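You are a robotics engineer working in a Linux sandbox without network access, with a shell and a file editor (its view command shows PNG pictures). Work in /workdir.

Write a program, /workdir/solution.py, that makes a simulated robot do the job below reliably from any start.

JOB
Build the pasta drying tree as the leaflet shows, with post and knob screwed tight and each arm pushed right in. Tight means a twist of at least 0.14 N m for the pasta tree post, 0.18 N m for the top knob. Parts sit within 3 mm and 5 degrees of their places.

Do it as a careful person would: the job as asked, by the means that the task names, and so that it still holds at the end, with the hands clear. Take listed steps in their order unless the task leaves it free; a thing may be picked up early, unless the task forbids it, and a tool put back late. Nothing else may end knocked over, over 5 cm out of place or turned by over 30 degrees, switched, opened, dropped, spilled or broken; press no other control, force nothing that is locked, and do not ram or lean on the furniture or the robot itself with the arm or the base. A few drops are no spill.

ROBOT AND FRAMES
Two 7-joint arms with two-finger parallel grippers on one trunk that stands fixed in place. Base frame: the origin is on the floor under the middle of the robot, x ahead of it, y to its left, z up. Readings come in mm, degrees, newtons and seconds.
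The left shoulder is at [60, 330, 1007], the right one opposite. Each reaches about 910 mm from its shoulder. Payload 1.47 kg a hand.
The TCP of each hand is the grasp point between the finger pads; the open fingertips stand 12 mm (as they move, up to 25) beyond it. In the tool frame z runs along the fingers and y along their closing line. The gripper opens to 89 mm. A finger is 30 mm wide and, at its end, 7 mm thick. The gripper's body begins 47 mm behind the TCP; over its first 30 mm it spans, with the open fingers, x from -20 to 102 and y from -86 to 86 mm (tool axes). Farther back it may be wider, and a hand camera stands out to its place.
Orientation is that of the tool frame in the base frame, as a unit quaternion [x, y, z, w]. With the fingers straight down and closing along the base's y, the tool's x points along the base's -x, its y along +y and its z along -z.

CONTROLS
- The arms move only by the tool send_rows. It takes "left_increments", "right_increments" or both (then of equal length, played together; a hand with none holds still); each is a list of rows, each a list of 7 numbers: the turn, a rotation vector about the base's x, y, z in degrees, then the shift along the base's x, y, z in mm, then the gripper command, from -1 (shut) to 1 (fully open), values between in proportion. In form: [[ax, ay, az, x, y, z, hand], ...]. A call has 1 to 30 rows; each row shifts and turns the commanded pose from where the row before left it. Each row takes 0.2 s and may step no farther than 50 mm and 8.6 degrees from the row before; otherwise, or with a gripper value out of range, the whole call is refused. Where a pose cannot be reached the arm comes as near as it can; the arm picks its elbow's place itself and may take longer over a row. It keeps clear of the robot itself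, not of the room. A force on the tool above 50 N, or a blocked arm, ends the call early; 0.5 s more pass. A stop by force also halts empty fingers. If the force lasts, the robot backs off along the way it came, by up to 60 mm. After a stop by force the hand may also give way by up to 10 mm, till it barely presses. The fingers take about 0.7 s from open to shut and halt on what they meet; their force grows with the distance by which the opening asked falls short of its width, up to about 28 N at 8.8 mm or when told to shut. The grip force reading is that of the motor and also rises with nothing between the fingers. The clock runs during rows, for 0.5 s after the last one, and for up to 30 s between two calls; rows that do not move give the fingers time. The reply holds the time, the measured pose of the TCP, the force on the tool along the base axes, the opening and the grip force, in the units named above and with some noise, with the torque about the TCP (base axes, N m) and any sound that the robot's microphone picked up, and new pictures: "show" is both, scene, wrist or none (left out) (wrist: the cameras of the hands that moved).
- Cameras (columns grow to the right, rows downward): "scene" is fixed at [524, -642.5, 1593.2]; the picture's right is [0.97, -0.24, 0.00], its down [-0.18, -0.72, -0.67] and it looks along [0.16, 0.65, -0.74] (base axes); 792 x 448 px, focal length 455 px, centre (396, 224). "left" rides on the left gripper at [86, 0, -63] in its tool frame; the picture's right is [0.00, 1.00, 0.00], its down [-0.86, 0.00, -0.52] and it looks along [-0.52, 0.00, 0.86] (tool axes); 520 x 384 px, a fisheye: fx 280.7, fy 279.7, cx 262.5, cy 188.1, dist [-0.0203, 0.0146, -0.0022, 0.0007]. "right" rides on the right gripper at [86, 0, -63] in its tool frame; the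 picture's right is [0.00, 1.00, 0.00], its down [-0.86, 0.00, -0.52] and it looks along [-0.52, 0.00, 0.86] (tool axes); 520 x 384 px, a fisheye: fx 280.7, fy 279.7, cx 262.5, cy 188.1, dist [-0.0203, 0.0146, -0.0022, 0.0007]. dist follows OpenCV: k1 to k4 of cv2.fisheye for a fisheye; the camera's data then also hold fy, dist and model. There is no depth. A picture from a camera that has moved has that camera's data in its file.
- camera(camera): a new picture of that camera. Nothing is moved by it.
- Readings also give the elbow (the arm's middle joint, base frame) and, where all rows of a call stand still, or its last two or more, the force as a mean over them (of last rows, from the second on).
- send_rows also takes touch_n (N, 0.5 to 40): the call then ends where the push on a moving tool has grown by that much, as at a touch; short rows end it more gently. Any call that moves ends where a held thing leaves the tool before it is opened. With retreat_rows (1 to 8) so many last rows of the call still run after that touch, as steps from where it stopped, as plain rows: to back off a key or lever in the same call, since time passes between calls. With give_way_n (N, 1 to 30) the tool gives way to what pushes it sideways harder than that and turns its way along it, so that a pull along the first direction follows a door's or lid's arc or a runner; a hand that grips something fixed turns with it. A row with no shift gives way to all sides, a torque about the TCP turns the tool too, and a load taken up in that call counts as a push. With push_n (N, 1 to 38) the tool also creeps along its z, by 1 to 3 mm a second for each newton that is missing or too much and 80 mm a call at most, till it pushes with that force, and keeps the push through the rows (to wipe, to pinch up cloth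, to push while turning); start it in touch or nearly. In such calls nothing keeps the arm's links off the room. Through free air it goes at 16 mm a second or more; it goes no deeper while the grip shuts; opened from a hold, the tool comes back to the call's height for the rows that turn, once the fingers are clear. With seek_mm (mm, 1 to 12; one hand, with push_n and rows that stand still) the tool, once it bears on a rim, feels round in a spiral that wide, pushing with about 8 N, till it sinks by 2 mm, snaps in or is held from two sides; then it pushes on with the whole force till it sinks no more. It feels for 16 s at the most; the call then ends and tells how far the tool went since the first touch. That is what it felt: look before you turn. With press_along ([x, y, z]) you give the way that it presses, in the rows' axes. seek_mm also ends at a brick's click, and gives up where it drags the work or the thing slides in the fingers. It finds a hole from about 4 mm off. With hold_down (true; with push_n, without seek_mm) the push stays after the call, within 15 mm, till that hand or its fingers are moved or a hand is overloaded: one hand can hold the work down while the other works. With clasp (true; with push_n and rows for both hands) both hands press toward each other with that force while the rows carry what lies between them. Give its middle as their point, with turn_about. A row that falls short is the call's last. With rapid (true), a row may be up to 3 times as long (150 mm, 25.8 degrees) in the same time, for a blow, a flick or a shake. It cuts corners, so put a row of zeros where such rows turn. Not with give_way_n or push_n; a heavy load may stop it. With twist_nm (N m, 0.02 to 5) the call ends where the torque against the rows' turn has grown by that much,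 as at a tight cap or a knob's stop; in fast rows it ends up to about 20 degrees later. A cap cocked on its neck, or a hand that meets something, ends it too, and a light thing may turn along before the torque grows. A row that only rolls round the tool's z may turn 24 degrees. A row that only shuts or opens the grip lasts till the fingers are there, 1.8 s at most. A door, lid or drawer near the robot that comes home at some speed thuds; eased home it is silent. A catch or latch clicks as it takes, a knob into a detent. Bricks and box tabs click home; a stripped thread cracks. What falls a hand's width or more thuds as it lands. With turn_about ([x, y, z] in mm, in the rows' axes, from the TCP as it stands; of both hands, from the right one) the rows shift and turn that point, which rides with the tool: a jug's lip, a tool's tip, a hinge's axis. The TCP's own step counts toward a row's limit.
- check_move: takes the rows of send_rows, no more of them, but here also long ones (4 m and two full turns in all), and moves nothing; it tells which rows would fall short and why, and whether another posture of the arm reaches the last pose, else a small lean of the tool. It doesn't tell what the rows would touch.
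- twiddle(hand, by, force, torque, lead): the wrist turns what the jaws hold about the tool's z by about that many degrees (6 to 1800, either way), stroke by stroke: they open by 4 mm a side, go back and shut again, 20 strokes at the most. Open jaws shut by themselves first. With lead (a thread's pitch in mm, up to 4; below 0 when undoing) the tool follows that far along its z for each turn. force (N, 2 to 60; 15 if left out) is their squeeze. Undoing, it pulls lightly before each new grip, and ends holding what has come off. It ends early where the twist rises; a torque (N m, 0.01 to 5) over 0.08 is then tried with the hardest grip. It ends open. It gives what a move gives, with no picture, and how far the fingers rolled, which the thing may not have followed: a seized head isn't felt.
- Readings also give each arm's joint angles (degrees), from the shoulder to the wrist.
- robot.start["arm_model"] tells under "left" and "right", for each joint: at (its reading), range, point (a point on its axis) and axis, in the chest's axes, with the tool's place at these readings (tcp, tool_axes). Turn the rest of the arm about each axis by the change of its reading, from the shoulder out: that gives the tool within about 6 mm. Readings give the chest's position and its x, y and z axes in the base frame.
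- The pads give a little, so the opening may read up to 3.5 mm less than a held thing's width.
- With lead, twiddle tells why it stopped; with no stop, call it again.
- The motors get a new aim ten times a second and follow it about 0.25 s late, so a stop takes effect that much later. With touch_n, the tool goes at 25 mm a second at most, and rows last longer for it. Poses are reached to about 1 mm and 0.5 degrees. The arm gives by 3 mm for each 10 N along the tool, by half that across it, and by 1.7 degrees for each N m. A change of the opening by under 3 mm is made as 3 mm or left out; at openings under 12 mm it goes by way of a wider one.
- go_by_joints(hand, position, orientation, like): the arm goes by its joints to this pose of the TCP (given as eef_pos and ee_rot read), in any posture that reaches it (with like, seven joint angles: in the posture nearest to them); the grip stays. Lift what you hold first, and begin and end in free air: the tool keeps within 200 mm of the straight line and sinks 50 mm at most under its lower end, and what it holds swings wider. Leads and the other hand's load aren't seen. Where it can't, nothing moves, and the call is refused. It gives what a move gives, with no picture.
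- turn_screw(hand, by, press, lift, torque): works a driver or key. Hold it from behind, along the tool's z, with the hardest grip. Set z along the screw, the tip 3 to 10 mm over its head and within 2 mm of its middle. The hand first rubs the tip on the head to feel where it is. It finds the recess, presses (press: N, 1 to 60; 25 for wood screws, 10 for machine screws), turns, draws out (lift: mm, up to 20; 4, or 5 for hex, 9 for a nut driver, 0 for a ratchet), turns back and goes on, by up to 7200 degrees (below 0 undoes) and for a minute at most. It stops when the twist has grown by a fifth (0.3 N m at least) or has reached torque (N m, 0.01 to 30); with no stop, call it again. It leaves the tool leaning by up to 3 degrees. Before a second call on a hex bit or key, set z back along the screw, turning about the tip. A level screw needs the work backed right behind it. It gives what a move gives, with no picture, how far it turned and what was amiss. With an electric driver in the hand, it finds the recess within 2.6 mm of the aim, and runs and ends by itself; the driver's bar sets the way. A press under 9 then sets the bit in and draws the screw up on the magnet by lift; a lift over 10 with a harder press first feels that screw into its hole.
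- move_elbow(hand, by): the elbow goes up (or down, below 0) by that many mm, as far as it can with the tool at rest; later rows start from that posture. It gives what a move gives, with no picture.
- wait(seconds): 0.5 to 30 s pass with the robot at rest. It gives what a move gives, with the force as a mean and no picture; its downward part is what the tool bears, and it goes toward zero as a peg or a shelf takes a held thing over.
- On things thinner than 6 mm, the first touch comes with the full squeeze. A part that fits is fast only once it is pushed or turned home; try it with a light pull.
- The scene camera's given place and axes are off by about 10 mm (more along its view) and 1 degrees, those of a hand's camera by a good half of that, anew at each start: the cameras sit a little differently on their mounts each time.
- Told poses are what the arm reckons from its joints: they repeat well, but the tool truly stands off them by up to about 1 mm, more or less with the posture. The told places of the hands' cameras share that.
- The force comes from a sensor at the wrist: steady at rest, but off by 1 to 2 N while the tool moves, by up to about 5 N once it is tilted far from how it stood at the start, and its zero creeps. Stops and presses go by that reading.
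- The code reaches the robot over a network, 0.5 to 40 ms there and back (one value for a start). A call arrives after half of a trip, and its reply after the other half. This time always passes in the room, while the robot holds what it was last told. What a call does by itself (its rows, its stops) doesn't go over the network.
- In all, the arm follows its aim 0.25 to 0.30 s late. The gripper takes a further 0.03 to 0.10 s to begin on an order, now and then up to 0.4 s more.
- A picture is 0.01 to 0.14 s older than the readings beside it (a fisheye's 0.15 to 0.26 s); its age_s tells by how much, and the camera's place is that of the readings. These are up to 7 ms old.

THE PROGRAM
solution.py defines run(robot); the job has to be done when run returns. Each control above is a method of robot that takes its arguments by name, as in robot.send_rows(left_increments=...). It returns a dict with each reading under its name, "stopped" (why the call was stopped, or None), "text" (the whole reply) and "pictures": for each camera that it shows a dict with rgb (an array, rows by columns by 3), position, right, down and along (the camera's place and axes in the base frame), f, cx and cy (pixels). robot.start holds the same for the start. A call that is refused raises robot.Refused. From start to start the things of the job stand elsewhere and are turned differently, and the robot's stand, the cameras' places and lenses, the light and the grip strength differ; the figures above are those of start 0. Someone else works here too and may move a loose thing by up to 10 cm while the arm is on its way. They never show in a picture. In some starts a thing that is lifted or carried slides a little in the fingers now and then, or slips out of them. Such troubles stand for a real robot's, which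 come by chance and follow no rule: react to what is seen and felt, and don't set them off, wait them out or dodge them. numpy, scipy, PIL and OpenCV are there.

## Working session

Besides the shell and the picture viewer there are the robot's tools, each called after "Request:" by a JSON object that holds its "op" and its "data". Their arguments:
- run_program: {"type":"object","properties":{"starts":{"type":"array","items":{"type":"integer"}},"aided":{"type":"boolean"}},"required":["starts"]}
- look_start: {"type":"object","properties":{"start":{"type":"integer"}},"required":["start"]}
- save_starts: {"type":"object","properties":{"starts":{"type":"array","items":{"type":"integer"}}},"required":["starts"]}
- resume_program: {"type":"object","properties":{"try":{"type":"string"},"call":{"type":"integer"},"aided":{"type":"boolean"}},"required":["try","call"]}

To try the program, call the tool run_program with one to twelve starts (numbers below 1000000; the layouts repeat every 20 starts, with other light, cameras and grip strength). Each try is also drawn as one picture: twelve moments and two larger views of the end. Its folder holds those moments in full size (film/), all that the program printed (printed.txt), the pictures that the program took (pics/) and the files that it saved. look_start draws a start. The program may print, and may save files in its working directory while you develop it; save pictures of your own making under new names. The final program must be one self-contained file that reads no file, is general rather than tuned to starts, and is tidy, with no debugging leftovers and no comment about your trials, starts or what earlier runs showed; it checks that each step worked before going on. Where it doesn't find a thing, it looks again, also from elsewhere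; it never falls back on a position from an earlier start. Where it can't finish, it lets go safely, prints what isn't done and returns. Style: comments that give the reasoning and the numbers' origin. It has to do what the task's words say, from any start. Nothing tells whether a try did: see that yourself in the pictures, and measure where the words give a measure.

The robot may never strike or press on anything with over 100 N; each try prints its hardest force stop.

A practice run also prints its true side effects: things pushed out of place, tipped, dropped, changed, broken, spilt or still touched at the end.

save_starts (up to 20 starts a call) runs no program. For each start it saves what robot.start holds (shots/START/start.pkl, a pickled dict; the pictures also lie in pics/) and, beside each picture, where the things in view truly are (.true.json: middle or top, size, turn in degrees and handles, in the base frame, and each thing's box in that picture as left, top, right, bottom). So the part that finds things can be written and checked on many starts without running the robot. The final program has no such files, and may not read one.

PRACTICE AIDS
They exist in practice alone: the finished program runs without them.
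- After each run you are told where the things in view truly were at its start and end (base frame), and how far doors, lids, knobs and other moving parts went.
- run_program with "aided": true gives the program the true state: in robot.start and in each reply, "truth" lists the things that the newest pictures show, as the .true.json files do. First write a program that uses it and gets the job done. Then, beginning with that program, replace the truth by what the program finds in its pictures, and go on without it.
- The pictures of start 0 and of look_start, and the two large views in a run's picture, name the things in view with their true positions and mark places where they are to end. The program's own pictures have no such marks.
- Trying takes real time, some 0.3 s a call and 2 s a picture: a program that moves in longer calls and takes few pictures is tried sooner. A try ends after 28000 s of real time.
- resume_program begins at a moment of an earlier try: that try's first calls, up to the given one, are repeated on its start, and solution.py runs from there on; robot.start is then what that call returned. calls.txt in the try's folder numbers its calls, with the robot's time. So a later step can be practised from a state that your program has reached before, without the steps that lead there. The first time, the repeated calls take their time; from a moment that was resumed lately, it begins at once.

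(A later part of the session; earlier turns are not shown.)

Request:
{"op": "run_program", "data": {"starts": [0,1,2,3,4,5,6,7,8,9,10,11], "aided": true}}

```text
start 0: the program ran to its end; ended at 1662 s after 1232 calls; force stops 0; side effects: none; picture: runs/041_start0/film.png
truly, at the start (base frame, mm): pasta tree foot middle [699.0, 87.0, 761.0], turned -164.0 degrees; six-sided hub middle [596.0, -115.0, 757.0], turned -89.0 degrees; long drying arm middle [678.0, 526.0, 761.0], turned -1.0 degrees; long drying arm middle [677.0, 491.0, 761.0], turned -1.0 degrees; long drying arm middle [676.0, 456.0, 761.0], turned -1.0 degrees; long drying arm middle [676.0, 421.0, 761.0], turned -1.0 degrees; long drying arm middle [675.0, 386.0, 761.0], turned -1.0 degrees; long drying arm middle [674.0, 351.0, 761.0], turned -1.0 degrees; square hub middle [696.0, -113.0, 757.0], turned -89.0 degrees; short drying arm middle [632.0, -210.0, 761.0], turned 1.0 degrees; short drying arm middle [633.0, -245.0, 761.0], turned 1.0 degrees; short drying arm middle [634.0, -280.0, 761.0], turned 1.0 degrees; short drying arm middle [634.0, -315.0, 761.0], turned 1.0 degrees; spacer sleeve middle [791.0, -112.0, 766.0], turned -89.0 degrees; pasta tree post middle [673.0, 304.0, 766.0], turned -91.0 degrees; top knob middle [792.0, -202.0, 761.0], turned -89.0 degrees
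truly, at the end (base frame, mm): pasta tree foot middle [638.0, 57.0, 761.0], turned -173.0 degrees; six-sided hub middle [638.0, 57.0, 931.0], turned -60.0 degrees; long drying arm middle [678.0, 525.0, 761.0], turned -2.0 degrees; long drying arm middle [677.0, 490.0, 761.0], turned -2.0 degrees; long drying arm middle [677.0, 455.0, 761.0], turned -1.0 degrees; long drying arm middle [676.0, 420.0, 761.0], turned -1.0 degrees; long drying arm middle [676.0, 385.0, 761.0], turned -2.0 degrees; long drying arm middle [678.0, 349.0, 761.0], turned -1.0 degrees; square hub middle [638.0, 56.0, 1002.0], turned -90.0 degrees; short drying arm middle [633.0, -213.0, 761.0], turned 1.0 degrees; short drying arm middle [631.0, -162.0, 749.0], turned 3.0 degrees; short drying arm middle [626.0, -284.0, 761.0], turned 1.0 degrees; short drying arm middle [635.0, -318.0, 761.0], turned 1.0 degrees; spacer sleeve middle [638.0, 57.0, 967.0], turned -56.0 degrees; pasta tree post middle [638.0, 57.0, 898.0], turned -55.0 degrees; top knob middle [638.0, 57.0, 1038.0], turned 13.0 degrees

start 1: the program ran to its end; ended at 1927 s after 1404 calls; force stops 0; side effects: none; picture: runs/041_start1/film.png
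truly, at the start (base frame, mm): pasta tree foot middle [724.0, 62.0, 761.0], turned -99.0 degrees; six-sided hub middle [646.0, -181.0, 757.0], turned -90.0 degrees; long drying arm middle [744.0, 474.0, 761.0], turned -2.0 degrees; long drying arm middle [743.0, 439.0, 761.0], turned -2.0 degrees; long drying arm middle [741.0, 404.0, 761.0], turned -2.0 degrees; long drying arm middle [740.0, 369.0, 761.0], turned -2.0 degrees; long drying arm middle [739.0, 334.0, 761.0], turned -2.0 degrees; long drying arm middle [738.0, 299.0, 761.0], turned -2.0 degrees; square hub middle [746.0, -180.0, 757.0], turned -90.0 degrees; short drying arm middle [682.0, -276.0, 761.0], turned 0.0 degrees; short drying arm middle [682.0, -311.0, 761.0], turned 0.0 degrees; short drying arm middle [683.0, -346.0, 761.0], turned 0.0 degrees; short drying arm middle [683.0, -381.0, 761.0], turned 0.0 degrees; spacer sleeve middle [841.0, -179.0, 766.0], turned -90.0 degrees; pasta tree post middle [736.0, 253.0, 766.0], turned -92.0 degrees; top knob middle [842.0, -269.0, 761.0], turned -90.0 degrees
truly, at the end (base frame, mm): pasta tree foot middle [662.0, 39.0, 761.0], turned -98.0 degrees; six-sided hub middle [663.0, 39.0, 931.0], turned -60.0 degrees; long drying arm middle [744.0, 476.0, 761.0], turned -2.0 degrees; long drying arm middle [743.0, 441.0, 761.0], turned -2.0 degrees; long drying arm middle [742.0, 406.0, 761.0], turned -2.0 degrees; long drying arm middle [740.0, 371.0, 761.0], turned -2.0 degrees; long drying arm middle [740.0, 336.0, 761.0], turned -2.0 degrees; long drying arm middle [737.0, 301.0, 761.0], turned -2.0 degrees; square hub middle [662.0, 39.0, 1002.0], turned -91.0 degrees; short drying arm middle [678.0, -276.0, 761.0], turned 0.0 degrees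; short drying arm middle [680.0, -311.0, 761.0], turned 0.0 degrees; short drying arm middle [683.0, -345.0, 761.0], turned 0.0 degrees; short drying arm middle [683.0, -380.0, 761.0], turned 0.0 degrees; spacer sleeve middle [662.0, 39.0, 967.0], turned -23.0 degrees; pasta tree post middle [662.0, 39.0, 898.0], turned -21.0 degrees; top knob middle [767.0, -327.0, 760.0], turned -61.0 degrees

start 2: the program ran to its end; ended at 2681 s after 1946 calls; force stops 0; side effects: none; picture: runs/041_start2/film.png
truly, at the start (base frame, mm): pasta tree foot middle [689.0, 38.0, 761.0], turned -92.0 degrees; six-sided hub middle [595.0, -165.0, 757.0], turned -90.0 degrees; long drying arm middle [679.0, 480.0, 761.0], turned 4.0 degrees; long drying arm middle [682.0, 445.0, 761.0], turned 4.0 degrees; long drying arm middle [685.0, 410.0, 761.0], turned 4.0 degrees; long drying arm middle [687.0, 375.0, 761.0], turned 4.0 degrees; long drying arm middle [690.0, 341.0, 761.0], turned 4.0 degrees; long drying arm middle [692.0, 306.0, 761.0], turned 4.0 degrees; square hub middle [695.0, -165.0, 757.0], turned -90.0 degrees; short drying arm middle [630.0, -261.0, 761.0], turned 0.0 degrees; short drying arm middle [630.0, -296.0, 761.0], turned 0.0 degrees; short drying arm middle [630.0, -331.0, 761.0], turned 0.0 degrees; short drying arm middle [630.0, -366.0, 761.0], turned 0.0 degrees; spacer sleeve middle [790.0, -165.0, 766.0], turned -90.0 degrees; pasta tree post middle [696.0, 260.0, 766.0], turned -86.0 degrees; top knob middle [790.0, -255.0, 761.0], turned -90.0 degrees
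truly, at the end (base frame, mm): pasta tree foot middle [641.0, 42.0, 761.0], turned -92.0 degrees; six-sided hub middle [642.0, 42.0, 931.0], turned -60.0 degrees; long drying arm middle [679.0, 481.0, 761.0], turned 4.0 degrees; long drying arm middle [682.0, 446.0, 761.0], turned 4.0 degrees; long drying arm middle [685.0, 411.0, 761.0], turned 4.0 degrees; long drying arm middle [687.0, 376.0, 761.0], turned 4.0 degrees; long drying arm middle [693.0, 341.0, 761.0], turned 4.0 degrees; long drying arm middle [691.0, 306.0, 761.0], turned 5.0 degrees; square hub middle [642.0, 41.0, 1002.0], turned -90.0 degrees; short drying arm middle [627.0, -281.0, 761.0], turned 179.0 degrees; short drying arm middle [628.0, -297.0, 761.0], turned 0.0 degrees; short drying arm middle [635.0, -262.0, 761.0], turned 0.0 degrees; short drying arm middle [625.0, -132.0, 749.0], turned 4.0 degrees; spacer sleeve middle [642.0, 42.0, 967.0], turned -98.0 degrees; pasta tree post middle [641.0, 42.0, 898.0], turned -95.0 degrees; top knob middle [542.0, -158.0, 760.0], turned 145.0 degrees

start 3: the program ran to its end; ended at 2203 s after 1589 calls; force stops 0; side effects: none; picture: runs/041_start3/film.png
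truly, at the start (base frame, mm): pasta tree foot middle [691.0, 39.0, 761.0], turned 16.0 degrees; six-sided hub middle [589.0, -173.0, 757.0], turned -87.0 degrees; long drying arm middle [687.0, 485.0, 761.0], turned -1.0 degrees; long drying arm middle [686.0, 450.0, 761.0], turned -1.0 degrees; long drying arm middle [686.0, 415.0, 761.0], turned -1.0 degrees; long drying arm middle [685.0, 380.0, 761.0], turned -1.0 degrees; long drying arm middle [685.0, 345.0, 761.0], turned -1.0 degrees; long drying arm middle [684.0, 310.0, 761.0], turned -1.0 degrees; square hub middle [689.0, -167.0, 757.0], turned -87.0 degrees; short drying arm middle [630.0, -266.0, 761.0], turned 3.0 degrees; short drying arm middle [632.0, -301.0, 761.0], turned 3.0 degrees; short drying arm middle [634.0, -336.0, 761.0], turned 3.0 degrees; short drying arm middle [636.0, -371.0, 761.0], turned 3.0 degrees; spacer sleeve middle [784.0, -161.0, 766.0], turned -87.0 degrees; pasta tree post middle [683.0, 264.0, 766.0], turned -91.0 degrees; top knob middle [789.0, -251.0, 761.0], turned -87.0 degrees
truly, at the end (base frame, mm): pasta tree foot middle [642.0, 45.0, 761.0], turned 14.0 degrees; six-sided hub middle [642.0, 45.0, 931.0], turned -60.0 degrees; long drying arm middle [684.0, 297.0, 759.0], turned -1.0 degrees; long drying arm middle [683.0, 287.0, 757.0], turned -1.0 degrees; long drying arm middle [682.0, 296.0, 749.0], turned -1.0 degrees; long drying arm middle [685.0, 281.0, 749.0], turned 2.0 degrees; long drying arm middle [685.0, 332.0, 761.0], turned -1.0 degrees; long drying arm middle [683.0, 312.0, 761.0], turned -1.0 degrees; square hub middle [689.0, -167.0, 757.0], turned -87.0 degrees; short drying arm middle [631.0, -266.0, 761.0], turned 3.0 degrees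; short drying arm middle [633.0, -301.0, 761.0], turned 3.0 degrees; short drying arm middle [634.0, -336.0, 761.0], turned 3.0 degrees; short drying arm middle [636.0, -371.0, 761.0], turned 3.0 degrees; spacer sleeve middle [787.0, -197.0, 757.0], turned -175.0 degrees; pasta tree post middle [642.0, 45.0, 898.0], turned -72.0 degrees; top knob middle [789.0, -251.0, 761.0], turned -87.0 degrees

start 4: the program ran to its end; ended at 2298 s after 1718 calls; force stops 0; side effects: none; picture: runs/041_start4/film.png
truly, at the start (base frame, mm): pasta tree foot middle [705.0, 92.0, 761.0], turned -74.0 degrees; six-sided hub middle [592.0, -128.0, 757.0], turned -89.0 degrees; long drying arm middle [680.0, 542.0, 761.0], turned 1.0 degrees; long drying arm middle [680.0, 507.0, 761.0], turned 1.0 degrees; long drying arm middle [681.0, 472.0, 761.0], turned 1.0 degrees; long drying arm middle [681.0, 437.0, 761.0], turned 1.0 degrees; long drying arm middle [682.0, 402.0, 761.0], turned 1.0 degrees; long drying arm middle [683.0, 367.0, 761.0], turned 1.0 degrees; square hub middle [692.0, -127.0, 757.0], turned -89.0 degrees; short drying arm middle [628.0, -224.0, 761.0], turned 1.0 degrees; short drying arm middle [628.0, -259.0, 761.0], turned 1.0 degrees; short drying arm middle [628.0, -294.0, 761.0], turned 1.0 degrees; short drying arm middle [629.0, -329.0, 761.0], turned 1.0 degrees; spacer sleeve middle [787.0, -126.0, 766.0], turned -89.0 degrees; pasta tree post middle [683.0, 321.0, 766.0], turned -89.0 degrees; top knob middle [788.0, -216.0, 761.0], turned -89.0 degrees
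truly, at the end (base frame, mm): pasta tree foot middle [641.0, 41.0, 761.0], turned -72.0 degrees; six-sided hub middle [641.0, 41.0, 931.0], turned -60.0 degrees; long drying arm middle [680.0, 543.0, 761.0], turned 1.0 degrees; long drying arm middle [680.0, 508.0, 761.0], turned 1.0 degrees; long drying arm middle [682.0, 473.0, 761.0], turned 1.0 degrees; long drying arm middle [683.0, 438.0, 761.0], turned 1.0 degrees; long drying arm middle [675.0, 418.0, 761.0], turned 2.0 degrees; long drying arm middle [671.0, 367.0, 761.0], turned 1.0 degrees; square hub middle [641.0, 41.0, 1002.0], turned -90.0 degrees; short drying arm middle [631.0, -225.0, 761.0], turned 3.0 degrees; short drying arm middle [643.0, -246.0, 761.0], turned 3.0 degrees; short drying arm middle [627.0, -211.0, 761.0], turned 3.0 degrees; short drying arm middle [626.0, -234.0, 765.0], turned 3.0 degrees; spacer sleeve middle [641.0, 41.0, 967.0], turned 158.0 degrees; pasta tree post middle [641.0, 41.0, 898.0], turned -40.0 degrees; top knob middle [641.0, 41.0, 1038.0], turned -70.0 degrees

start 5: the program ran to its end; ended at 1378 s after 1085 calls; force stops 0; side effects: none; picture: runs/041_start5/film.png
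truly, at the start (base frame, mm): pasta tree foot middle [648.0, 33.0, 761.0], turned -95.0 degrees; six-sided hub middle [586.0, -176.0, 757.0], turned -90.0 degrees; long drying arm middle [686.0, 462.0, 761.0], turned 1.0 degrees; long drying arm middle [686.0, 427.0, 761.0], turned 1.0 degrees; long drying arm middle [687.0, 392.0, 761.0], turned 1.0 degrees; long drying arm middle [687.0, 357.0, 761.0], turned 1.0 degrees; long drying arm middle [688.0, 322.0, 761.0], turned 1.0 degrees; long drying arm middle [689.0, 287.0, 761.0], turned 1.0 degrees; square hub middle [686.0, -175.0, 757.0], turned -90.0 degrees; short drying arm middle [622.0, -271.0, 761.0], turned 0.0 degrees; short drying arm middle [622.0, -306.0, 761.0], turned 0.0 degrees; short drying arm middle [622.0, -341.0, 761.0], turned 0.0 degrees; short drying arm middle [623.0, -376.0, 761.0], turned 0.0 degrees; spacer sleeve middle [781.0, -174.0, 766.0], turned -90.0 degrees; pasta tree post middle [689.0, 241.0, 766.0], turned -89.0 degrees; top knob middle [782.0, -264.0, 761.0], turned -90.0 degrees
truly, at the end (base frame, mm): pasta tree foot middle [641.0, 39.0, 761.0], turned -97.0 degrees; six-sided hub middle [641.0, 40.0, 931.0], turned -60.0 degrees; long drying arm middle [686.0, 462.0, 761.0], turned 1.0 degrees; long drying arm middle [686.0, 427.0, 761.0], turned 1.0 degrees; long drying arm middle [687.0, 392.0, 761.0], turned 1.0 degrees; long drying arm middle [687.0, 357.0, 761.0], turned 1.0 degrees; long drying arm middle [689.0, 323.0, 761.0], turned 1.0 degrees; long drying arm middle [689.0, 287.0, 761.0], turned 1.0 degrees; square hub middle [686.0, -176.0, 757.0], turned -89.0 degrees; short drying arm middle [622.0, -271.0, 761.0], turned 1.0 degrees; short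 drying arm middle [623.0, -306.0, 761.0], turned 1.0 degrees; short drying arm middle [622.0, -342.0, 761.0], turned 0.0 degrees; short drying arm middle [623.0, -377.0, 761.0], turned 0.0 degrees; spacer sleeve middle [746.0, -192.0, 757.0], turned -61.0 degrees; pasta tree post middle [641.0, 39.0, 898.0], turned 167.0 degrees; top knob middle [782.0, -265.0, 761.0], turned -89.0 degrees

start 6: the program ran to its end; ended at 2233 s after 1618 calls; force stops 0; side effects: none; picture: runs/041_start6/film.png
truly, at the start (base frame, mm): pasta tree foot middle [733.0, -90.0, 761.0], turned -91.0 degrees; six-sided hub middle [652.0, -266.0, 757.0], turned -90.0 degrees; long drying arm middle [735.0, 389.0, 761.0], turned 2.0 degrees; long drying arm middle [736.0, 354.0, 761.0], turned 2.0 degrees; long drying arm middle [737.0, 319.0, 761.0], turned 2.0 degrees; long drying arm middle [739.0, 284.0, 761.0], turned 2.0 degrees; long drying arm middle [740.0, 249.0, 761.0], turned 2.0 degrees; long drying arm middle [741.0, 214.0, 761.0], turned 2.0 degrees; square hub middle [752.0, -265.0, 757.0], turned -90.0 degrees; short drying arm middle [687.0, -361.0, 761.0], turned 0.0 degrees; short drying arm middle [687.0, -396.0, 761.0], turned 0.0 degrees; short drying arm middle [687.0, -431.0, 761.0], turned 0.0 degrees; short drying arm middle [687.0, -466.0, 761.0], turned 0.0 degrees; spacer sleeve middle [847.0, -265.0, 766.0], turned -90.0 degrees; pasta tree post middle [742.0, 168.0, 766.0], turned -88.0 degrees; top knob middle [847.0, -355.0, 761.0], turned -90.0 degrees
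truly, at the end (base frame, mm): pasta tree foot middle [668.0, 9.0, 761.0], turned -95.0 degrees; six-sided hub middle [668.0, 10.0, 931.0], turned -120.0 degrees; long drying arm middle [735.0, 390.0, 761.0], turned 2.0 degrees; long drying arm middle [736.0, 355.0, 761.0], turned 2.0 degrees; long drying arm middle [737.0, 320.0, 761.0], turned 2.0 degrees; long drying arm middle [739.0, 285.0, 761.0], turned 2.0 degrees; long drying arm middle [740.0, 249.0, 761.0], turned 2.0 degrees; long drying arm middle [736.0, 214.0, 761.0], turned 2.0 degrees; square hub middle [669.0, 10.0, 1002.0], turned -90.0 degrees; short drying arm middle [670.0, -354.0, 761.0], turned 0.0 degrees; short drying arm middle [670.0, -366.0, 765.0], turned 0.0 degrees; short drying arm middle [672.0, -375.0, 761.0], turned 0.0 degrees; short drying arm middle [669.0, -357.0, 770.0], turned 0.0 degrees; spacer sleeve middle [668.0, 10.0, 967.0], turned -91.0 degrees; pasta tree post middle [668.0, 9.0, 898.0], turned -31.0 degrees; top knob middle [668.0, 9.0, 1038.0], turned 136.0 degrees

start 7: the program ran to its end; ended at 1338 s after 1057 calls; force stops 0; side effects: none; picture: runs/041_start7/film.png
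truly, at the start (base frame, mm): pasta tree foot middle [681.0, -13.0, 761.0], turned -21.0 degrees; six-sided hub middle [588.0, -231.0, 757.0], turned -89.0 degrees; long drying arm middle [673.0, 425.0, 761.0], turned 0.0 degrees; long drying arm middle [673.0, 390.0, 761.0], turned 0.0 degrees; long drying arm middle [673.0, 355.0, 761.0], turned 0.0 degrees; long drying arm middle [673.0, 320.0, 761.0], turned 0.0 degrees; long drying arm middle [673.0, 285.0, 761.0], turned 0.0 degrees; long drying arm middle [672.0, 250.0, 761.0], turned 0.0 degrees; square hub middle [688.0, -230.0, 757.0], turned -89.0 degrees; short drying arm middle [624.0, -326.0, 761.0], turned 1.0 degrees; short drying arm middle [624.0, -361.0, 761.0], turned 1.0 degrees; short drying arm middle [624.0, -396.0, 761.0], turned 1.0 degrees; short drying arm middle [625.0, -431.0, 761.0], turned 1.0 degrees; spacer sleeve middle [783.0, -229.0, 766.0], turned -89.0 degrees; pasta tree post middle [672.0, 204.0, 766.0], turned -90.0 degrees; top knob middle [784.0, -319.0, 761.0], turned -89.0 degrees
truly, at the end (base frame, mm): pasta tree foot middle [641.0, 41.0, 761.0], turned -21.0 degrees; six-sided hub middle [640.0, 41.0, 931.0], turned -60.0 degrees; long drying arm middle [673.0, 425.0, 761.0], turned 0.0 degrees; long drying arm middle [673.0, 390.0, 761.0], turned 0.0 degrees; long drying arm middle [673.0, 355.0, 761.0], turned 0.0 degrees; long drying arm middle [673.0, 320.0, 761.0], turned 0.0 degrees; long drying arm middle [675.0, 284.0, 761.0], turned 0.0 degrees; long drying arm middle [670.0, 249.0, 761.0], turned -1.0 degrees; square hub middle [688.0, -230.0, 757.0], turned -89.0 degrees; short drying arm middle [619.0, -326.0, 761.0], turned 1.0 degrees; short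 drying arm middle [624.0, -361.0, 761.0], turned 1.0 degrees; short drying arm middle [624.0, -396.0, 761.0], turned 1.0 degrees; short drying arm middle [625.0, -431.0, 761.0], turned 1.0 degrees; spacer sleeve middle [772.0, -274.0, 757.0], turned 164.0 degrees; pasta tree post middle [641.0, 41.0, 898.0], turned -71.0 degrees; top knob middle [784.0, -319.0, 761.0], turned -89.0 degrees

start 8: the program ran to its end; ended at 1608 s after 1150 calls; force stops 0; side effects: none; picture: runs/041_start8/film.png
truly, at the start (base frame, mm): pasta tree foot middle [641.0, 103.0, 761.0], turned 57.0 degrees; six-sided hub middle [586.0, -128.0, 757.0], turned -87.0 degrees; long drying arm middle [670.0, 540.0, 761.0], turned 3.0 degrees; long drying arm middle [672.0, 505.0, 761.0], turned 3.0 degrees; long drying arm middle [674.0, 470.0, 761.0], turned 3.0 degrees; long drying arm middle [676.0, 435.0, 761.0], turned 3.0 degrees; long drying arm middle [678.0, 400.0, 761.0], turned 3.0 degrees; long drying arm middle [680.0, 365.0, 761.0], turned 3.0 degrees; square hub middle [686.0, -124.0, 757.0], turned -87.0 degrees; short drying arm middle [625.0, -222.0, 761.0], turned 3.0 degrees; short drying arm middle [627.0, -257.0, 761.0], turned 3.0 degrees; short drying arm middle [629.0, -292.0, 761.0], turned 3.0 degrees; short drying arm middle [630.0, -327.0, 761.0], turned 3.0 degrees; spacer sleeve middle [781.0, -119.0, 766.0], turned -87.0 degrees; pasta tree post middle [683.0, 319.0, 766.0], turned -86.0 degrees; top knob middle [785.0, -209.0, 761.0], turned -87.0 degrees
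truly, at the end (base frame, mm): pasta tree foot middle [640.0, 46.0, 761.0], turned 52.0 degrees; six-sided hub middle [640.0, 46.0, 931.0], turned -60.0 degrees; long drying arm middle [670.0, 540.0, 761.0], turned 3.0 degrees; long drying arm middle [672.0, 505.0, 761.0], turned 3.0 degrees; long drying arm middle [674.0, 470.0, 761.0], turned 3.0 degrees; long drying arm middle [676.0, 435.0, 761.0], turned 3.0 degrees; long drying arm middle [680.0, 400.0, 761.0], turned 3.0 degrees; long drying arm middle [683.0, 364.0, 761.0], turned 3.0 degrees; square hub middle [640.0, 47.0, 1002.0], turned -90.0 degrees; short drying arm middle [624.0, -221.0, 761.0], turned 2.0 degrees; short drying arm middle [626.0, -256.0, 761.0], turned 2.0 degrees; short drying arm middle [627.0, -290.0, 761.0], turned 2.0 degrees; short drying arm middle [629.0, -325.0, 761.0], turned 2.0 degrees; spacer sleeve middle [640.0, 47.0, 967.0], turned 52.0 degrees; pasta tree post middle [640.0, 46.0, 898.0], turned -82.0 degrees; top knob middle [640.0, 46.0, 1038.0], turned 15.0 degrees

start 9: the program ran to its end; ended at 1962 s after 1419 calls; force stops 0; side effects: none; picture: runs/041_start9/film.png
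truly, at the start (base frame, mm): pasta tree foot middle [716.0, 64.0, 761.0], turned -102.0 degrees; six-sided hub middle [632.0, -170.0, 757.0], turned -88.0 degrees; long drying arm middle [735.0, 463.0, 761.0], turned 0.0 degrees; long drying arm middle [736.0, 428.0, 761.0], turned 0.0 degrees; long drying arm middle [736.0, 393.0, 761.0], turned 0.0 degrees; long drying arm middle [736.0, 358.0, 761.0], turned 0.0 degrees; long drying arm middle [736.0, 323.0, 761.0], turned 0.0 degrees; long drying arm middle [736.0, 288.0, 761.0], turned 0.0 degrees; square hub middle [732.0, -166.0, 757.0], turned -88.0 degrees; short drying arm middle [670.0, -264.0, 761.0], turned 2.0 degrees; short drying arm middle [671.0, -299.0, 761.0], turned 2.0 degrees; short drying arm middle [673.0, -334.0, 761.0], turned 2.0 degrees; short drying arm middle [674.0, -369.0, 761.0], turned 2.0 degrees; spacer sleeve middle [827.0, -163.0, 766.0], turned -88.0 degrees; pasta tree post middle [737.0, 241.0, 766.0], turned -90.0 degrees; top knob middle [830.0, -253.0, 761.0], turned -88.0 degrees
truly, at the end (base frame, mm): pasta tree foot middle [653.0, 42.0, 761.0], turned -103.0 degrees; six-sided hub middle [652.0, 42.0, 931.0], turned -60.0 degrees; long drying arm middle [735.0, 463.0, 761.0], turned 0.0 degrees; long drying arm middle [736.0, 428.0, 761.0], turned 0.0 degrees; long drying arm middle [736.0, 393.0, 761.0], turned 0.0 degrees; long drying arm middle [736.0, 358.0, 761.0], turned 0.0 degrees; long drying arm middle [736.0, 323.0, 761.0], turned 0.0 degrees; long drying arm middle [736.0, 288.0, 761.0], turned 1.0 degrees; square hub middle [653.0, 43.0, 1002.0], turned -90.0 degrees; short drying arm middle [663.0, -266.0, 761.0], turned 2.0 degrees; short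 drying arm middle [671.0, -300.0, 761.0], turned 2.0 degrees; short drying arm middle [672.0, -335.0, 761.0], turned 2.0 degrees; short drying arm middle [673.0, -370.0, 761.0], turned 2.0 degrees; spacer sleeve middle [653.0, 43.0, 967.0], turned -94.0 degrees; pasta tree post middle [653.0, 42.0, 898.0], turned -70.0 degrees; top knob middle [653.0, 42.0, 1038.0], turned -83.0 degrees

start 10: the program ran to its end; ended at 1569 s after 1151 calls; force stops 0; side effects: none; picture: runs/041_start10/film.png
truly, at the start (base frame, mm): pasta tree foot middle [667.0, 53.0, 761.0], turned 169.0 degrees; six-sided hub middle [598.0, -159.0, 757.0], turned -93.0 degrees; long drying arm middle [685.0, 480.0, 761.0], turned -1.0 degrees; long drying arm middle [685.0, 445.0, 761.0], turned -1.0 degrees; long drying arm middle [685.0, 410.0, 761.0], turned -1.0 degrees; long drying arm middle [684.0, 375.0, 761.0], turned -1.0 degrees; long drying arm middle [684.0, 340.0, 761.0], turned -1.0 degrees; long drying arm middle [684.0, 305.0, 761.0], turned -1.0 degrees; square hub middle [698.0, -165.0, 757.0], turned -93.0 degrees; short drying arm middle [627.0, -256.0, 761.0], turned -3.0 degrees; short drying arm middle [625.0, -291.0, 761.0], turned -3.0 degrees; short drying arm middle [623.0, -326.0, 761.0], turned -3.0 degrees; short drying arm middle [621.0, -361.0, 761.0], turned -3.0 degrees; spacer sleeve middle [793.0, -170.0, 766.0], turned -93.0 degrees; pasta tree post middle [683.0, 259.0, 766.0], turned -91.0 degrees; top knob middle [787.0, -260.0, 761.0], turned -93.0 degrees
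truly, at the end (base frame, mm): pasta tree foot middle [642.0, 44.0, 761.0], turned 168.0 degrees; six-sided hub middle [642.0, 44.0, 931.0], turned -60.0 degrees; long drying arm middle [686.0, 480.0, 761.0], turned 0.0 degrees; long drying arm middle [685.0, 445.0, 761.0], turned -1.0 degrees; long drying arm middle [685.0, 410.0, 761.0], turned -1.0 degrees; long drying arm middle [684.0, 375.0, 761.0], turned -1.0 degrees; long drying arm middle [685.0, 340.0, 761.0], turned -1.0 degrees; long drying arm middle [674.0, 308.0, 763.0], turned 2.0 degrees; square hub middle [642.0, 44.0, 1002.0], turned -90.0 degrees; short drying arm middle [630.0, -256.0, 761.0], turned -3.0 degrees; short drying arm middle [624.0, -292.0, 761.0], turned -3.0 degrees; short drying arm middle [623.0, -327.0, 761.0], turned -3.0 degrees; short drying arm middle [621.0, -361.0, 761.0], turned -3.0 degrees; spacer sleeve middle [641.0, 44.0, 967.0], turned 13.0 degrees; pasta tree post middle [642.0, 44.0, 898.0], turned -73.0 degrees; top knob middle [642.0, 44.0, 1038.0], turned -165.0 degrees

start 11: the program ran to its end; ended at 1401 s after 1019 calls; force stops 0; side effects: none; picture: runs/041_start11/film.png
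truly, at the start (base frame, mm): pasta tree foot middle [666.0, 52.0, 761.0], turned 95.0 degrees; six-sided hub middle [596.0, -164.0, 757.0], turned -91.0 degrees; long drying arm middle [676.0, 485.0, 761.0], turned 0.0 degrees; long drying arm middle [676.0, 450.0, 761.0], turned 0.0 degrees; long drying arm middle [676.0, 415.0, 761.0], turned 0.0 degrees; long drying arm middle [676.0, 380.0, 761.0], turned 0.0 degrees; long drying arm middle [676.0, 345.0, 761.0], turned 0.0 degrees; long drying arm middle [676.0, 310.0, 761.0], turned 0.0 degrees; square hub middle [696.0, -166.0, 757.0], turned -91.0 degrees; short drying arm middle [629.0, -260.0, 761.0], turned -1.0 degrees; short drying arm middle [628.0, -295.0, 761.0], turned -1.0 degrees; short drying arm middle [627.0, -330.0, 761.0], turned -1.0 degrees; short drying arm middle [626.0, -365.0, 761.0], turned -1.0 degrees; spacer sleeve middle [791.0, -168.0, 766.0], turned -91.0 degrees; pasta tree post middle [676.0, 264.0, 766.0], turned -90.0 degrees; top knob middle [789.0, -258.0, 761.0], turned -91.0 degrees
truly, at the end (base frame, mm): pasta tree foot middle [641.0, 42.0, 761.0], turned 92.0 degrees; six-sided hub middle [641.0, 43.0, 931.0], turned -60.0 degrees; long drying arm middle [678.0, 483.0, 761.0], turned -1.0 degrees; long drying arm middle [678.0, 448.0, 761.0], turned -1.0 degrees; long drying arm middle [678.0, 413.0, 761.0], turned -1.0 degrees; long drying arm middle [677.0, 378.0, 761.0], turned -1.0 degrees; long drying arm middle [679.0, 342.0, 761.0], turned -1.0 degrees; long drying arm middle [674.0, 307.0, 761.0], turned -1.0 degrees; square hub middle [640.0, 43.0, 1002.0], turned -88.0 degrees; short drying arm middle [631.0, -261.0, 761.0], turned -1.0 degrees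; short drying arm middle [630.0, -295.0, 761.0], turned -1.0 degrees; short drying arm middle [627.0, -331.0, 761.0], turned -2.0 degrees; short drying arm middle [626.0, -366.0, 761.0], turned -1.0 degrees; spacer sleeve middle [640.0, 42.0, 967.0], turned -102.0 degrees; pasta tree post middle [641.0, 42.0, 898.0], turned -72.0 degrees; top knob middle [641.0, 42.0, 1038.0], turned -94.0 degrees
```

```bash
cd /workdir; for s in 0 1 2 3 4 5; do echo "#### $s"; grep -E "== STEP|DROP|RESULT|FAILED|SETBACK|took|Error" runs/041_start$s/log.txt | cut -c1-110 | grep -v "STEP trial" | tr '\n' '|' | sed 's/  */ /g; s/ drying arm//g; s/SETBACK dropped on purpose//g; s/pasta tree //g' ; echo; done
```

```text
#### 0
== STEP get_ready call 0 t 0.00|== STEP set_post call 42 t 49.70| took post True 0|DROP post h137||== STEP set_post call 66 t 81.00| took post True 0|== STEP screw post call 99 t 126.40|== STEP place_tree call 297 t 378.10|== STEP thread six-sided hub call 314 t 402.60| took six-sided hub True 0|== STEP thread spacer call 345 t 444.90| took spacer True 0|DROP spacer h136||== STEP thread spacer call 367 t 473.40| took spacer astray True 0| took spacer True 0|== STEP thread square hub call 418 t 550.10| took square hub True 0|== STEP thread knob call 453 t 595.90| took knob True 0|DROP knob h61||== STEP thread knob call 479 t 628.30| took knob astray True 0| took knob astray True 0| took knob True 0| took short arm True 0|DROP short arm h46|| took short arm astray True 0| took short arm astray True 0| took short arm astray True 0| took short arm astray True 0| took short arm True 0|RESULT short arm hold err [ 0.8 0.1 -0.1] call 706| took short arm True 0|DROP short arm h84|| took short arm True 0|RESULT short arm hold err [ 0.4 -0.5 -0.6] call 766| took short arm astray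 True 0| took short arm True 0|DROP short arm h133|| took short arm True 0|RESULT short arm hold err [-0. -0.1 0. ] call 854| took short arm True 0|DROP short arm h96|| took short arm astray True 0| took short arm astray True 0| took short arm astray True 0| took short arm True 0|RESULT short arm hold err [-0.2 -0.2 -0.1] call 989| took long arm True 0|DROP long arm h46|| took long arm True 0|RESULT long arm hold err [ 0.4 -0.7 -0.2] call 1053| took long arm True 0|DROP long arm h75|| took long arm True 0|RESULT long arm hold err [ 0.1 0. -0.3] call 1114| took long arm True 0|DROP long arm h27|| took long arm True 0|RESULT long arm hold err [ 0.9 -0.4 -0.4] call 1168| took long arm True 0|DROP long arm h99|| took long arm True 0|RESULT long arm hold err [ 0.6 -0.8 -0.1] call 1224|
#### 1
== STEP get_ready call 0 t 0.00|== STEP set_post call 40 t 53.80| took post True 0|DROP post h140||== STEP set_post call 63 t 86.30| took post True 0|== STEP screw post call 98 t 134.00|== STEP place_tree call 294 t 389.60|== STEP thread six-sided hub call 311 t 413.00| took six-sided hub True 0|== STEP thread spacer call 344 t 458.70| took spacer False 51| took spacer True 0|DROP spacer h111||== STEP thread spacer call 378 t 504.20| took spacer astray True 0| took spacer astray True 0| took spacer True 0|== STEP thread square hub call 460 t 626.60| took square hub True 0|== STEP thread knob call 492 t 669.50| took knob True 0|DROP knob h108||== STEP thread knob call 517 t 701.70| took knob astray False 57| took knob astray False 57| took knob astray False 57| took knob astray False 57| took knob astray False 57| took knob astray False 57| took knob astray False 57| took knob astray False 57|SETBACK the knob couldn't be picked up|== STEP thread knob call 589 t 799.60| took knob astray False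 57| took knob astray False 57| took knob astray False 57| took knob astray False 57| took knob astray False 57| took knob astray False 57| took knob astray False 57| took knob astray False 57|SETBACK the knob couldn't be picked up|== STEP thread knob call 660 t 895.30| took knob astray False 57| took knob astray False 57| took knob astray False 57| took knob astray False 57| took knob astray False 57| took knob astray False 57| took knob astray False 57| took knob astray False 57|SETBACK the knob couldn't be picked up|== STEP thread knob call 732 t 992.30| took knob astray False 57| took knob astray False 57| took knob astray False 57| took knob astray False 57| took knob astray False 57| took knob astray False 57| took knob astray False 57| took knob astray False 57|SETBACK the knob couldn't be picked up|== STEP thread knob call 804 t 1087.30| took knob astray False 57| took knob astray False 57| took knob astray False 57| took knob astray False 57| took knob astray False 57| took knob astray False 57| took knob astray False 57| took knob astray False 57|SETBACK the knob couldn't be picked up|FAILED the knob couldn't be picked up| took short arm True 0|DROP short arm h29|| took short arm True 0|RESULT short arm hold err [ 0.3 -0.2 0.6] call 919| took short arm True 0|DROP short arm h98|| took short arm astray True 0| took short arm True 0|RESULT short arm hold err [-0.4 -0.4 0.2] call 1005| took short arm True 0|DROP short arm h78|| took short arm True 0|RESULT short arm hold err [ 0.1 -0.1 0.2] call 1063| took short arm True 0|DROP short arm h147|| took short arm True 0|RESULT short arm hold err [-0.1 -0.3 -0.2] call 1118| took long arm True 0|DROP long arm h120|| took long arm True 0|RESULT long arm hold err [-1. 0.1 -0. ] call 1177| took long arm True 0|DROP long arm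 h141|| took long arm astray True 0| took long arm True 0|RESULT long arm hold err [-1.1 -0.1 -0.1] call 1264| took long arm True 0|DROP long arm h21|| took long arm astray True 0| took long arm True 0|RESULT long arm hold err [ 0.1 0.2 -0.4] call 1338| took long arm True 0|DROP long arm h66|| took long arm True 0|RESULT long arm hold err [-1.1 0.2 -0. ] call 1397|
#### 2
== STEP get_ready call 0 t 0.00|== STEP set_post call 42 t 52.30| took post True 0|DROP post h29||== STEP set_post call 65 t 83.30| took post True 0|== STEP screw post call 100 t 132.90|== STEP place_tree call 296 t 390.20|== STEP thread six-sided hub call 314 t 414.20| took six-sided hub True 0|== STEP thread spacer call 351 t 462.90| took spacer True 0|DROP spacer h39||== STEP thread spacer call 376 t 496.10| took spacer True 0|== STEP thread square hub call 408 t 541.50| took square hub True 0|== STEP thread knob call 444 t 589.00| took knob True 0|DROP knob h77||== STEP thread knob call 471 t 621.70| took knob astray False 44| took knob astray True 0| took knob astray True 0|SETBACK the right hand fell short of its aim|SETBACK the right hand fell short of its aim|SETBACK the right hand fell short of its aim|SETBACK the right hand fell short of its aim|SETBACK the right hand fell short of its aim|SETBACK the right hand fell short of its aim|SETBACK the right hand fell short of its aim|== STEP thread knob call 554 t 735.70|SETBACK the right hand fell short of its aim|SETBACK the right hand fell short of its aim|SETBACK the right hand fell short of its aim|SETBACK the right hand fell short of its aim|SETBACK the right hand fell short of its aim|SETBACK the right hand fell short of its aim|SETBACK the right hand fell short of its aim|== STEP thread knob call 590 t 773.00|SETBACK the right hand fell short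 of its aim|SETBACK the right hand fell short of its aim|SETBACK the right hand fell short of its aim|SETBACK the right hand fell short of its aim|SETBACK the right hand fell short of its aim|SETBACK the right hand fell short of its aim|SETBACK the right hand fell short of its aim|== STEP thread knob call 624 t 807.00|SETBACK the right hand fell short of its aim|SETBACK the right hand fell short of its aim|SETBACK the right hand fell short of its aim|SETBACK the right hand fell short of its aim|SETBACK the right hand fell short of its aim|SETBACK the right hand fell short of its aim|SETBACK the right hand fell short of its aim|== STEP thread knob call 658 t 845.20|SETBACK the right hand fell short of its aim|SETBACK the right hand fell short of its aim|SETBACK the right hand fell short of its aim|SETBACK the right hand fell short of its aim|SETBACK the right hand fell short of its aim|SETBACK the right hand fell short of its aim|SETBACK the right hand fell short of its aim|FAILED the right hand fell short of its aim|SETBACK the right hand fell short of its aim| took short arm True 24|DROP short arm h118|| took short arm True 0|RESULT short arm hold err [-0.2 -0.7 0.4] call 735| took short arm True 0|DROP short arm h119|| took short arm astray False 24| took short arm False 24| took short arm astray False 24| took short arm astray False 24| took short arm True 0|RESULT short arm hold err [ 0.3 -0.7 -0.6] call 838| took short arm astray False 24| took short arm astray False 24| took short arm astray True 0| took short arm True 0|DROP short arm h39|| took short arm astray True 0| took short arm True 0|RESULT short arm hold err [ 0.8 -0.7 0.2] call 965| took short arm True 0|DROP short arm h72|| took short arm astray True 0| took short arm astray False 24| took short arm astray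 True 0| took short arm astray True 0| took short arm astray True 0| took short arm astray True 0| took short arm astray True 0| took short arm astray True 0|SETBACK the short arm couldn't be picked up| took short arm astray False 24| took short arm astray True 0| took short arm astray True 0| took short arm astray True 0| took short arm astray True 0| took short arm astray False 24| took short arm astray False 24| took short arm astray False 24|SETBACK the short arm couldn't be picked up| took short arm astray False 24| took short arm astray False 24| took short arm astray False 24| took short arm astray False 24| took short arm astray False 24| took short arm astray False 24| took short arm astray False 24| took short arm astray False 24|SETBACK the short arm couldn't be picked up| took short arm astray False 24| took short arm astray False 24| took short arm astray False 24| took short arm astray False 24| took short arm astray False 24| took short arm astray False 24| took short arm astray False 24| took short arm astray False 24|SETBACK the short arm couldn't be picked up| took short arm astray False 24| took short arm astray False 24| took short arm astray False 24| took short arm astray False 24| took short arm astray False 24| took short arm astray False 24| took short arm astray False 24| took short arm astray False 24|SETBACK the short arm couldn't be picked up|FAILED the short arm couldn't be picked up| took long arm True 0|DROP long arm h62|| took long arm astray True 0| took long arm True 0|RESULT long arm hold err [-0.2 0.8 -0.3] call 1745| took long arm True 0|DROP long arm h45|| took long arm True 0|RESULT long arm hold err [-0.4 0. 0.3] call 1802| took long arm True 0|DROP long arm h33|| took long arm True 0|RESULT long arm hold err [-0.2 0.3 -0.4] call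 1857| took long arm True 0|DROP long arm h94|| took long arm astray True 0| took long arm True 0|RESULT long arm hold err [-0.9 0.5 0.4] call 1937|
#### 3
== STEP get_ready call 0 t 0.00|== STEP set_post call 39 t 51.10| took post True 0|DROP post h110||== STEP set_post call 68 t 88.30| took post True 0|== STEP screw post call 102 t 138.80|== STEP place_tree call 299 t 406.70|== STEP thread six-sided hub call 318 t 432.80| took six-sided hub True 0|== STEP thread spacer call 357 t 483.40| took spacer True 0|DROP spacer h89||== STEP thread spacer call 382 t 517.60|SETBACK the spacer couldn't be picked up|== STEP thread spacer call 416 t 549.50|SETBACK the spacer couldn't be picked up|== STEP thread spacer call 449 t 580.40|SETBACK the spacer couldn't be picked up|== STEP thread spacer call 482 t 611.50|SETBACK the spacer couldn't be picked up|== STEP thread spacer call 515 t 642.90|SETBACK the spacer couldn't be picked up|FAILED the spacer couldn't be picked up| took short arm True 0|DROP short arm h99|| took short arm True 0|RESULT short arm hold err [-0.4 0.4 -0.1] call 599| took short arm True 0|DROP short arm h77|| took short arm True 0|RESULT short arm hold err [0.2 0. 0.6] call 653| took short arm True 0|DROP short arm h27|| took short arm astray False 24| took short arm astray True 0| took short arm True 0|RESULT short arm hold err [-0.1 0. 0.4] call 751| took short arm True 0|DROP short arm h143|| took short arm astray True 0| took short arm True 0|RESULT short arm hold err [ 0.2 0.4 -0. ] call 838| took long arm False 24| took long arm astray True 0| took long arm astray True 0| took long arm astray True 0| took long arm astray True 0| took long arm astray True 0| took long arm astray True 0| took long arm astray True 0|SETBACK the long arm couldn't be picked up|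 took long arm astray True 0| took long arm astray False 24| took long arm astray True 0| took long arm astray False 17| took long arm astray False 17| took long arm astray False 17| took long arm astray True 0| took long arm astray True 0|SETBACK the long arm couldn't be picked up| took long arm astray True 0| took long arm astray False 24| took long arm astray False 24| took long arm astray False 24| took long arm astray False 24| took long arm astray False 24| took long arm astray False 17| took long arm astray False 24|SETBACK the long arm couldn't be picked up| took long arm astray False 17| took long arm astray False 17| took long arm astray True 0| took long arm astray False 24| took long arm astray False 24| took long arm astray False 17| took long arm astray True 0| took long arm astray False 17|SETBACK the long arm couldn't be picked up| took long arm astray False 17| took long arm astray True 0| took long arm astray False 17| took long arm astray False 17| took long arm astray False 24| took long arm astray False 24| took long arm astray False 24| took long arm astray False 24|SETBACK the long arm couldn't be picked up| took long arm astray False 24| took long arm astray False 17| took long arm astray False 17| took long arm astray False 17| took long arm astray False 24| took long arm astray False 17| took long arm astray False 17| took long arm astray False 17|SETBACK the long arm couldn't be picked up|FAILED the long arm couldn't be picked up|
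#### 4
== STEP get_ready call 0 t 0.00|== STEP set_post call 42 t 52.70| took post True 0|DROP post h122||== STEP set_post call 69 t 86.30| took post True 0|== STEP screw post call 99 t 128.20|== STEP place_tree call 291 t 380.00|== STEP thread six-sided hub call 313 t 408.50| took six-sided hub True 0|== STEP thread spacer call 351 t 458.00| took spacer True 0|DROP spacer h145||== STEP thread spacer call 377 t 491.30|SETBACK the spacer slipped out of the fingers|== STEP thread spacer call 394 t 515.40| took spacer astray True 0| took spacer astray True 0| took spacer True 0|== STEP thread square hub call 483 t 644.00| took square hub True 0|== STEP thread knob call 532 t 714.80| took knob True 0|DROP knob h64||== STEP thread knob call 559 t 748.30| took knob True 0| took short arm True 0|DROP short arm h103|| took short arm astray False 24| took short arm astray False 17| took short arm astray False 17| took short arm True 0|RESULT short arm hold err [0.3 0.2 0.2] call 682| took short arm astray False 24| took short arm astray True 0|SETBACK the short arm slipped out of the fingers| took short arm astray True 0| took short arm astray True 0| took short arm astray False 17| took short arm False 17| took short arm astray True 0| took short arm astray False 24| took short arm astray False 24| took short arm astray False 24|SETBACK the short arm couldn't be picked up| took short arm astray False 24| took short arm astray False 24| took short arm astray False 24| took short arm astray False 24| took short arm astray False 24| took short arm astray False 24| took short arm astray False 24| took short arm astray False 24|SETBACK the short arm couldn't be picked up| took short arm astray False 24| took short arm astray False 24| took short arm astray False 24| took short arm astray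 False 24| took short arm astray False 24| took short arm astray False 24| took short arm astray False 24| took short arm astray False 24|SETBACK the short arm couldn't be picked up| took short arm astray False 24| took short arm astray False 24| took short arm astray False 24| took short arm astray False 24| took short arm astray False 24| took short arm astray False 24| took short arm astray False 17| took short arm astray False 24|SETBACK the short arm couldn't be picked up| took short arm astray False 24| took short arm astray False 24| took short arm astray False 24| took short arm astray False 24| took short arm astray False 24| took short arm astray False 24| took short arm astray False 24| took short arm astray False 24|SETBACK the short arm couldn't be picked up|FAILED the short arm couldn't be picked up| took long arm True 0|DROP long arm h136|| took long arm astray True 0| took long arm True 0|SETBACK the long arm slipped out of the fingers| took long arm astray False 17| took long arm astray False 17| took long arm astray False 17| took long arm True 0|RESULT long arm hold err [-0.5 -0.1 -0.4] call 1440| took long arm True 0|DROP long arm h134|| took long arm True 0|RESULT long arm hold err [-1.4 -0.2 0.4] call 1490| took long arm True 0|DROP long arm h48|| took long arm astray False 17| took long arm astray False 17| took long arm astray False 17| took long arm True 0|RESULT long arm hold err [ 0.1 0.5 -0.2] call 1590|SETBACK the long arm slipped out of the fingers| took long arm True 0|DROP long arm h55|| took long arm astray False 17| took long arm astray False 17| took long arm astray False 17| took long arm True 0|RESULT long arm hold err [-0.1 1.2 0. ] call 1710|
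#### 5
== STEP get_ready call 0 t 0.00|== STEP set_post call 39 t 44.20| took post True 0|DROP post h121||== STEP set_post call 66 t 81.90| took post True 0|== STEP screw post call 105 t 134.70|== STEP place_tree call 296 t 386.90|== STEP thread six-sided hub call 318 t 415.30| took six-sided hub True 0|== STEP thread spacer call 353 t 462.60| took spacer True 0|DROP spacer h47||== STEP thread spacer call 375 t 491.80|SETBACK the spacer couldn't be picked up|== STEP thread spacer call 409 t 522.90|SETBACK the spacer couldn't be picked up|== STEP thread spacer call 445 t 557.10|SETBACK the spacer couldn't be picked up|== STEP thread spacer call 480 t 588.40|SETBACK the spacer couldn't be picked up|== STEP thread spacer call 516 t 620.90|SETBACK the spacer couldn't be picked up|FAILED the spacer couldn't be picked up| took short arm True 0|DROP short arm h141|| took short arm True 0|RESULT short arm hold err [-0.3 -0.2 0.2] call 601| took short arm True 0|DROP short arm h59|| took short arm True 0|RESULT short arm hold err [-0.6 -0.2 -1.5] call 665| took short arm True 0|DROP short arm h124|| took short arm True 0|RESULT short arm hold err [ 0. -0.2 -0.2] call 729| took short arm True 0|DROP short arm h121|| took short arm astray True 0| took short arm True 0|RESULT short arm hold err [-1. -0.6 0.5] call 808| took long arm True 0|DROP long arm h35|| took long arm True 0|RESULT long arm hold err [ 0.1 0.3 -0.3] call 862| took long arm True 0|DROP long arm h125|| took long arm astray True 0| took long arm True 0|RESULT long arm hold err [-0.3 -0.2 0.7] call 944| took long arm True 0|DROP long arm h29|| took long arm True 0|RESULT long arm hold err [-0.1 0.1 0.2] call 996| took long arm True 0|DROP long arm h52|| took long arm astray True 0| took long arm True 0|RESULT long arm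 hold err [-0.4 -0.6 -0.3] call 1077|
```

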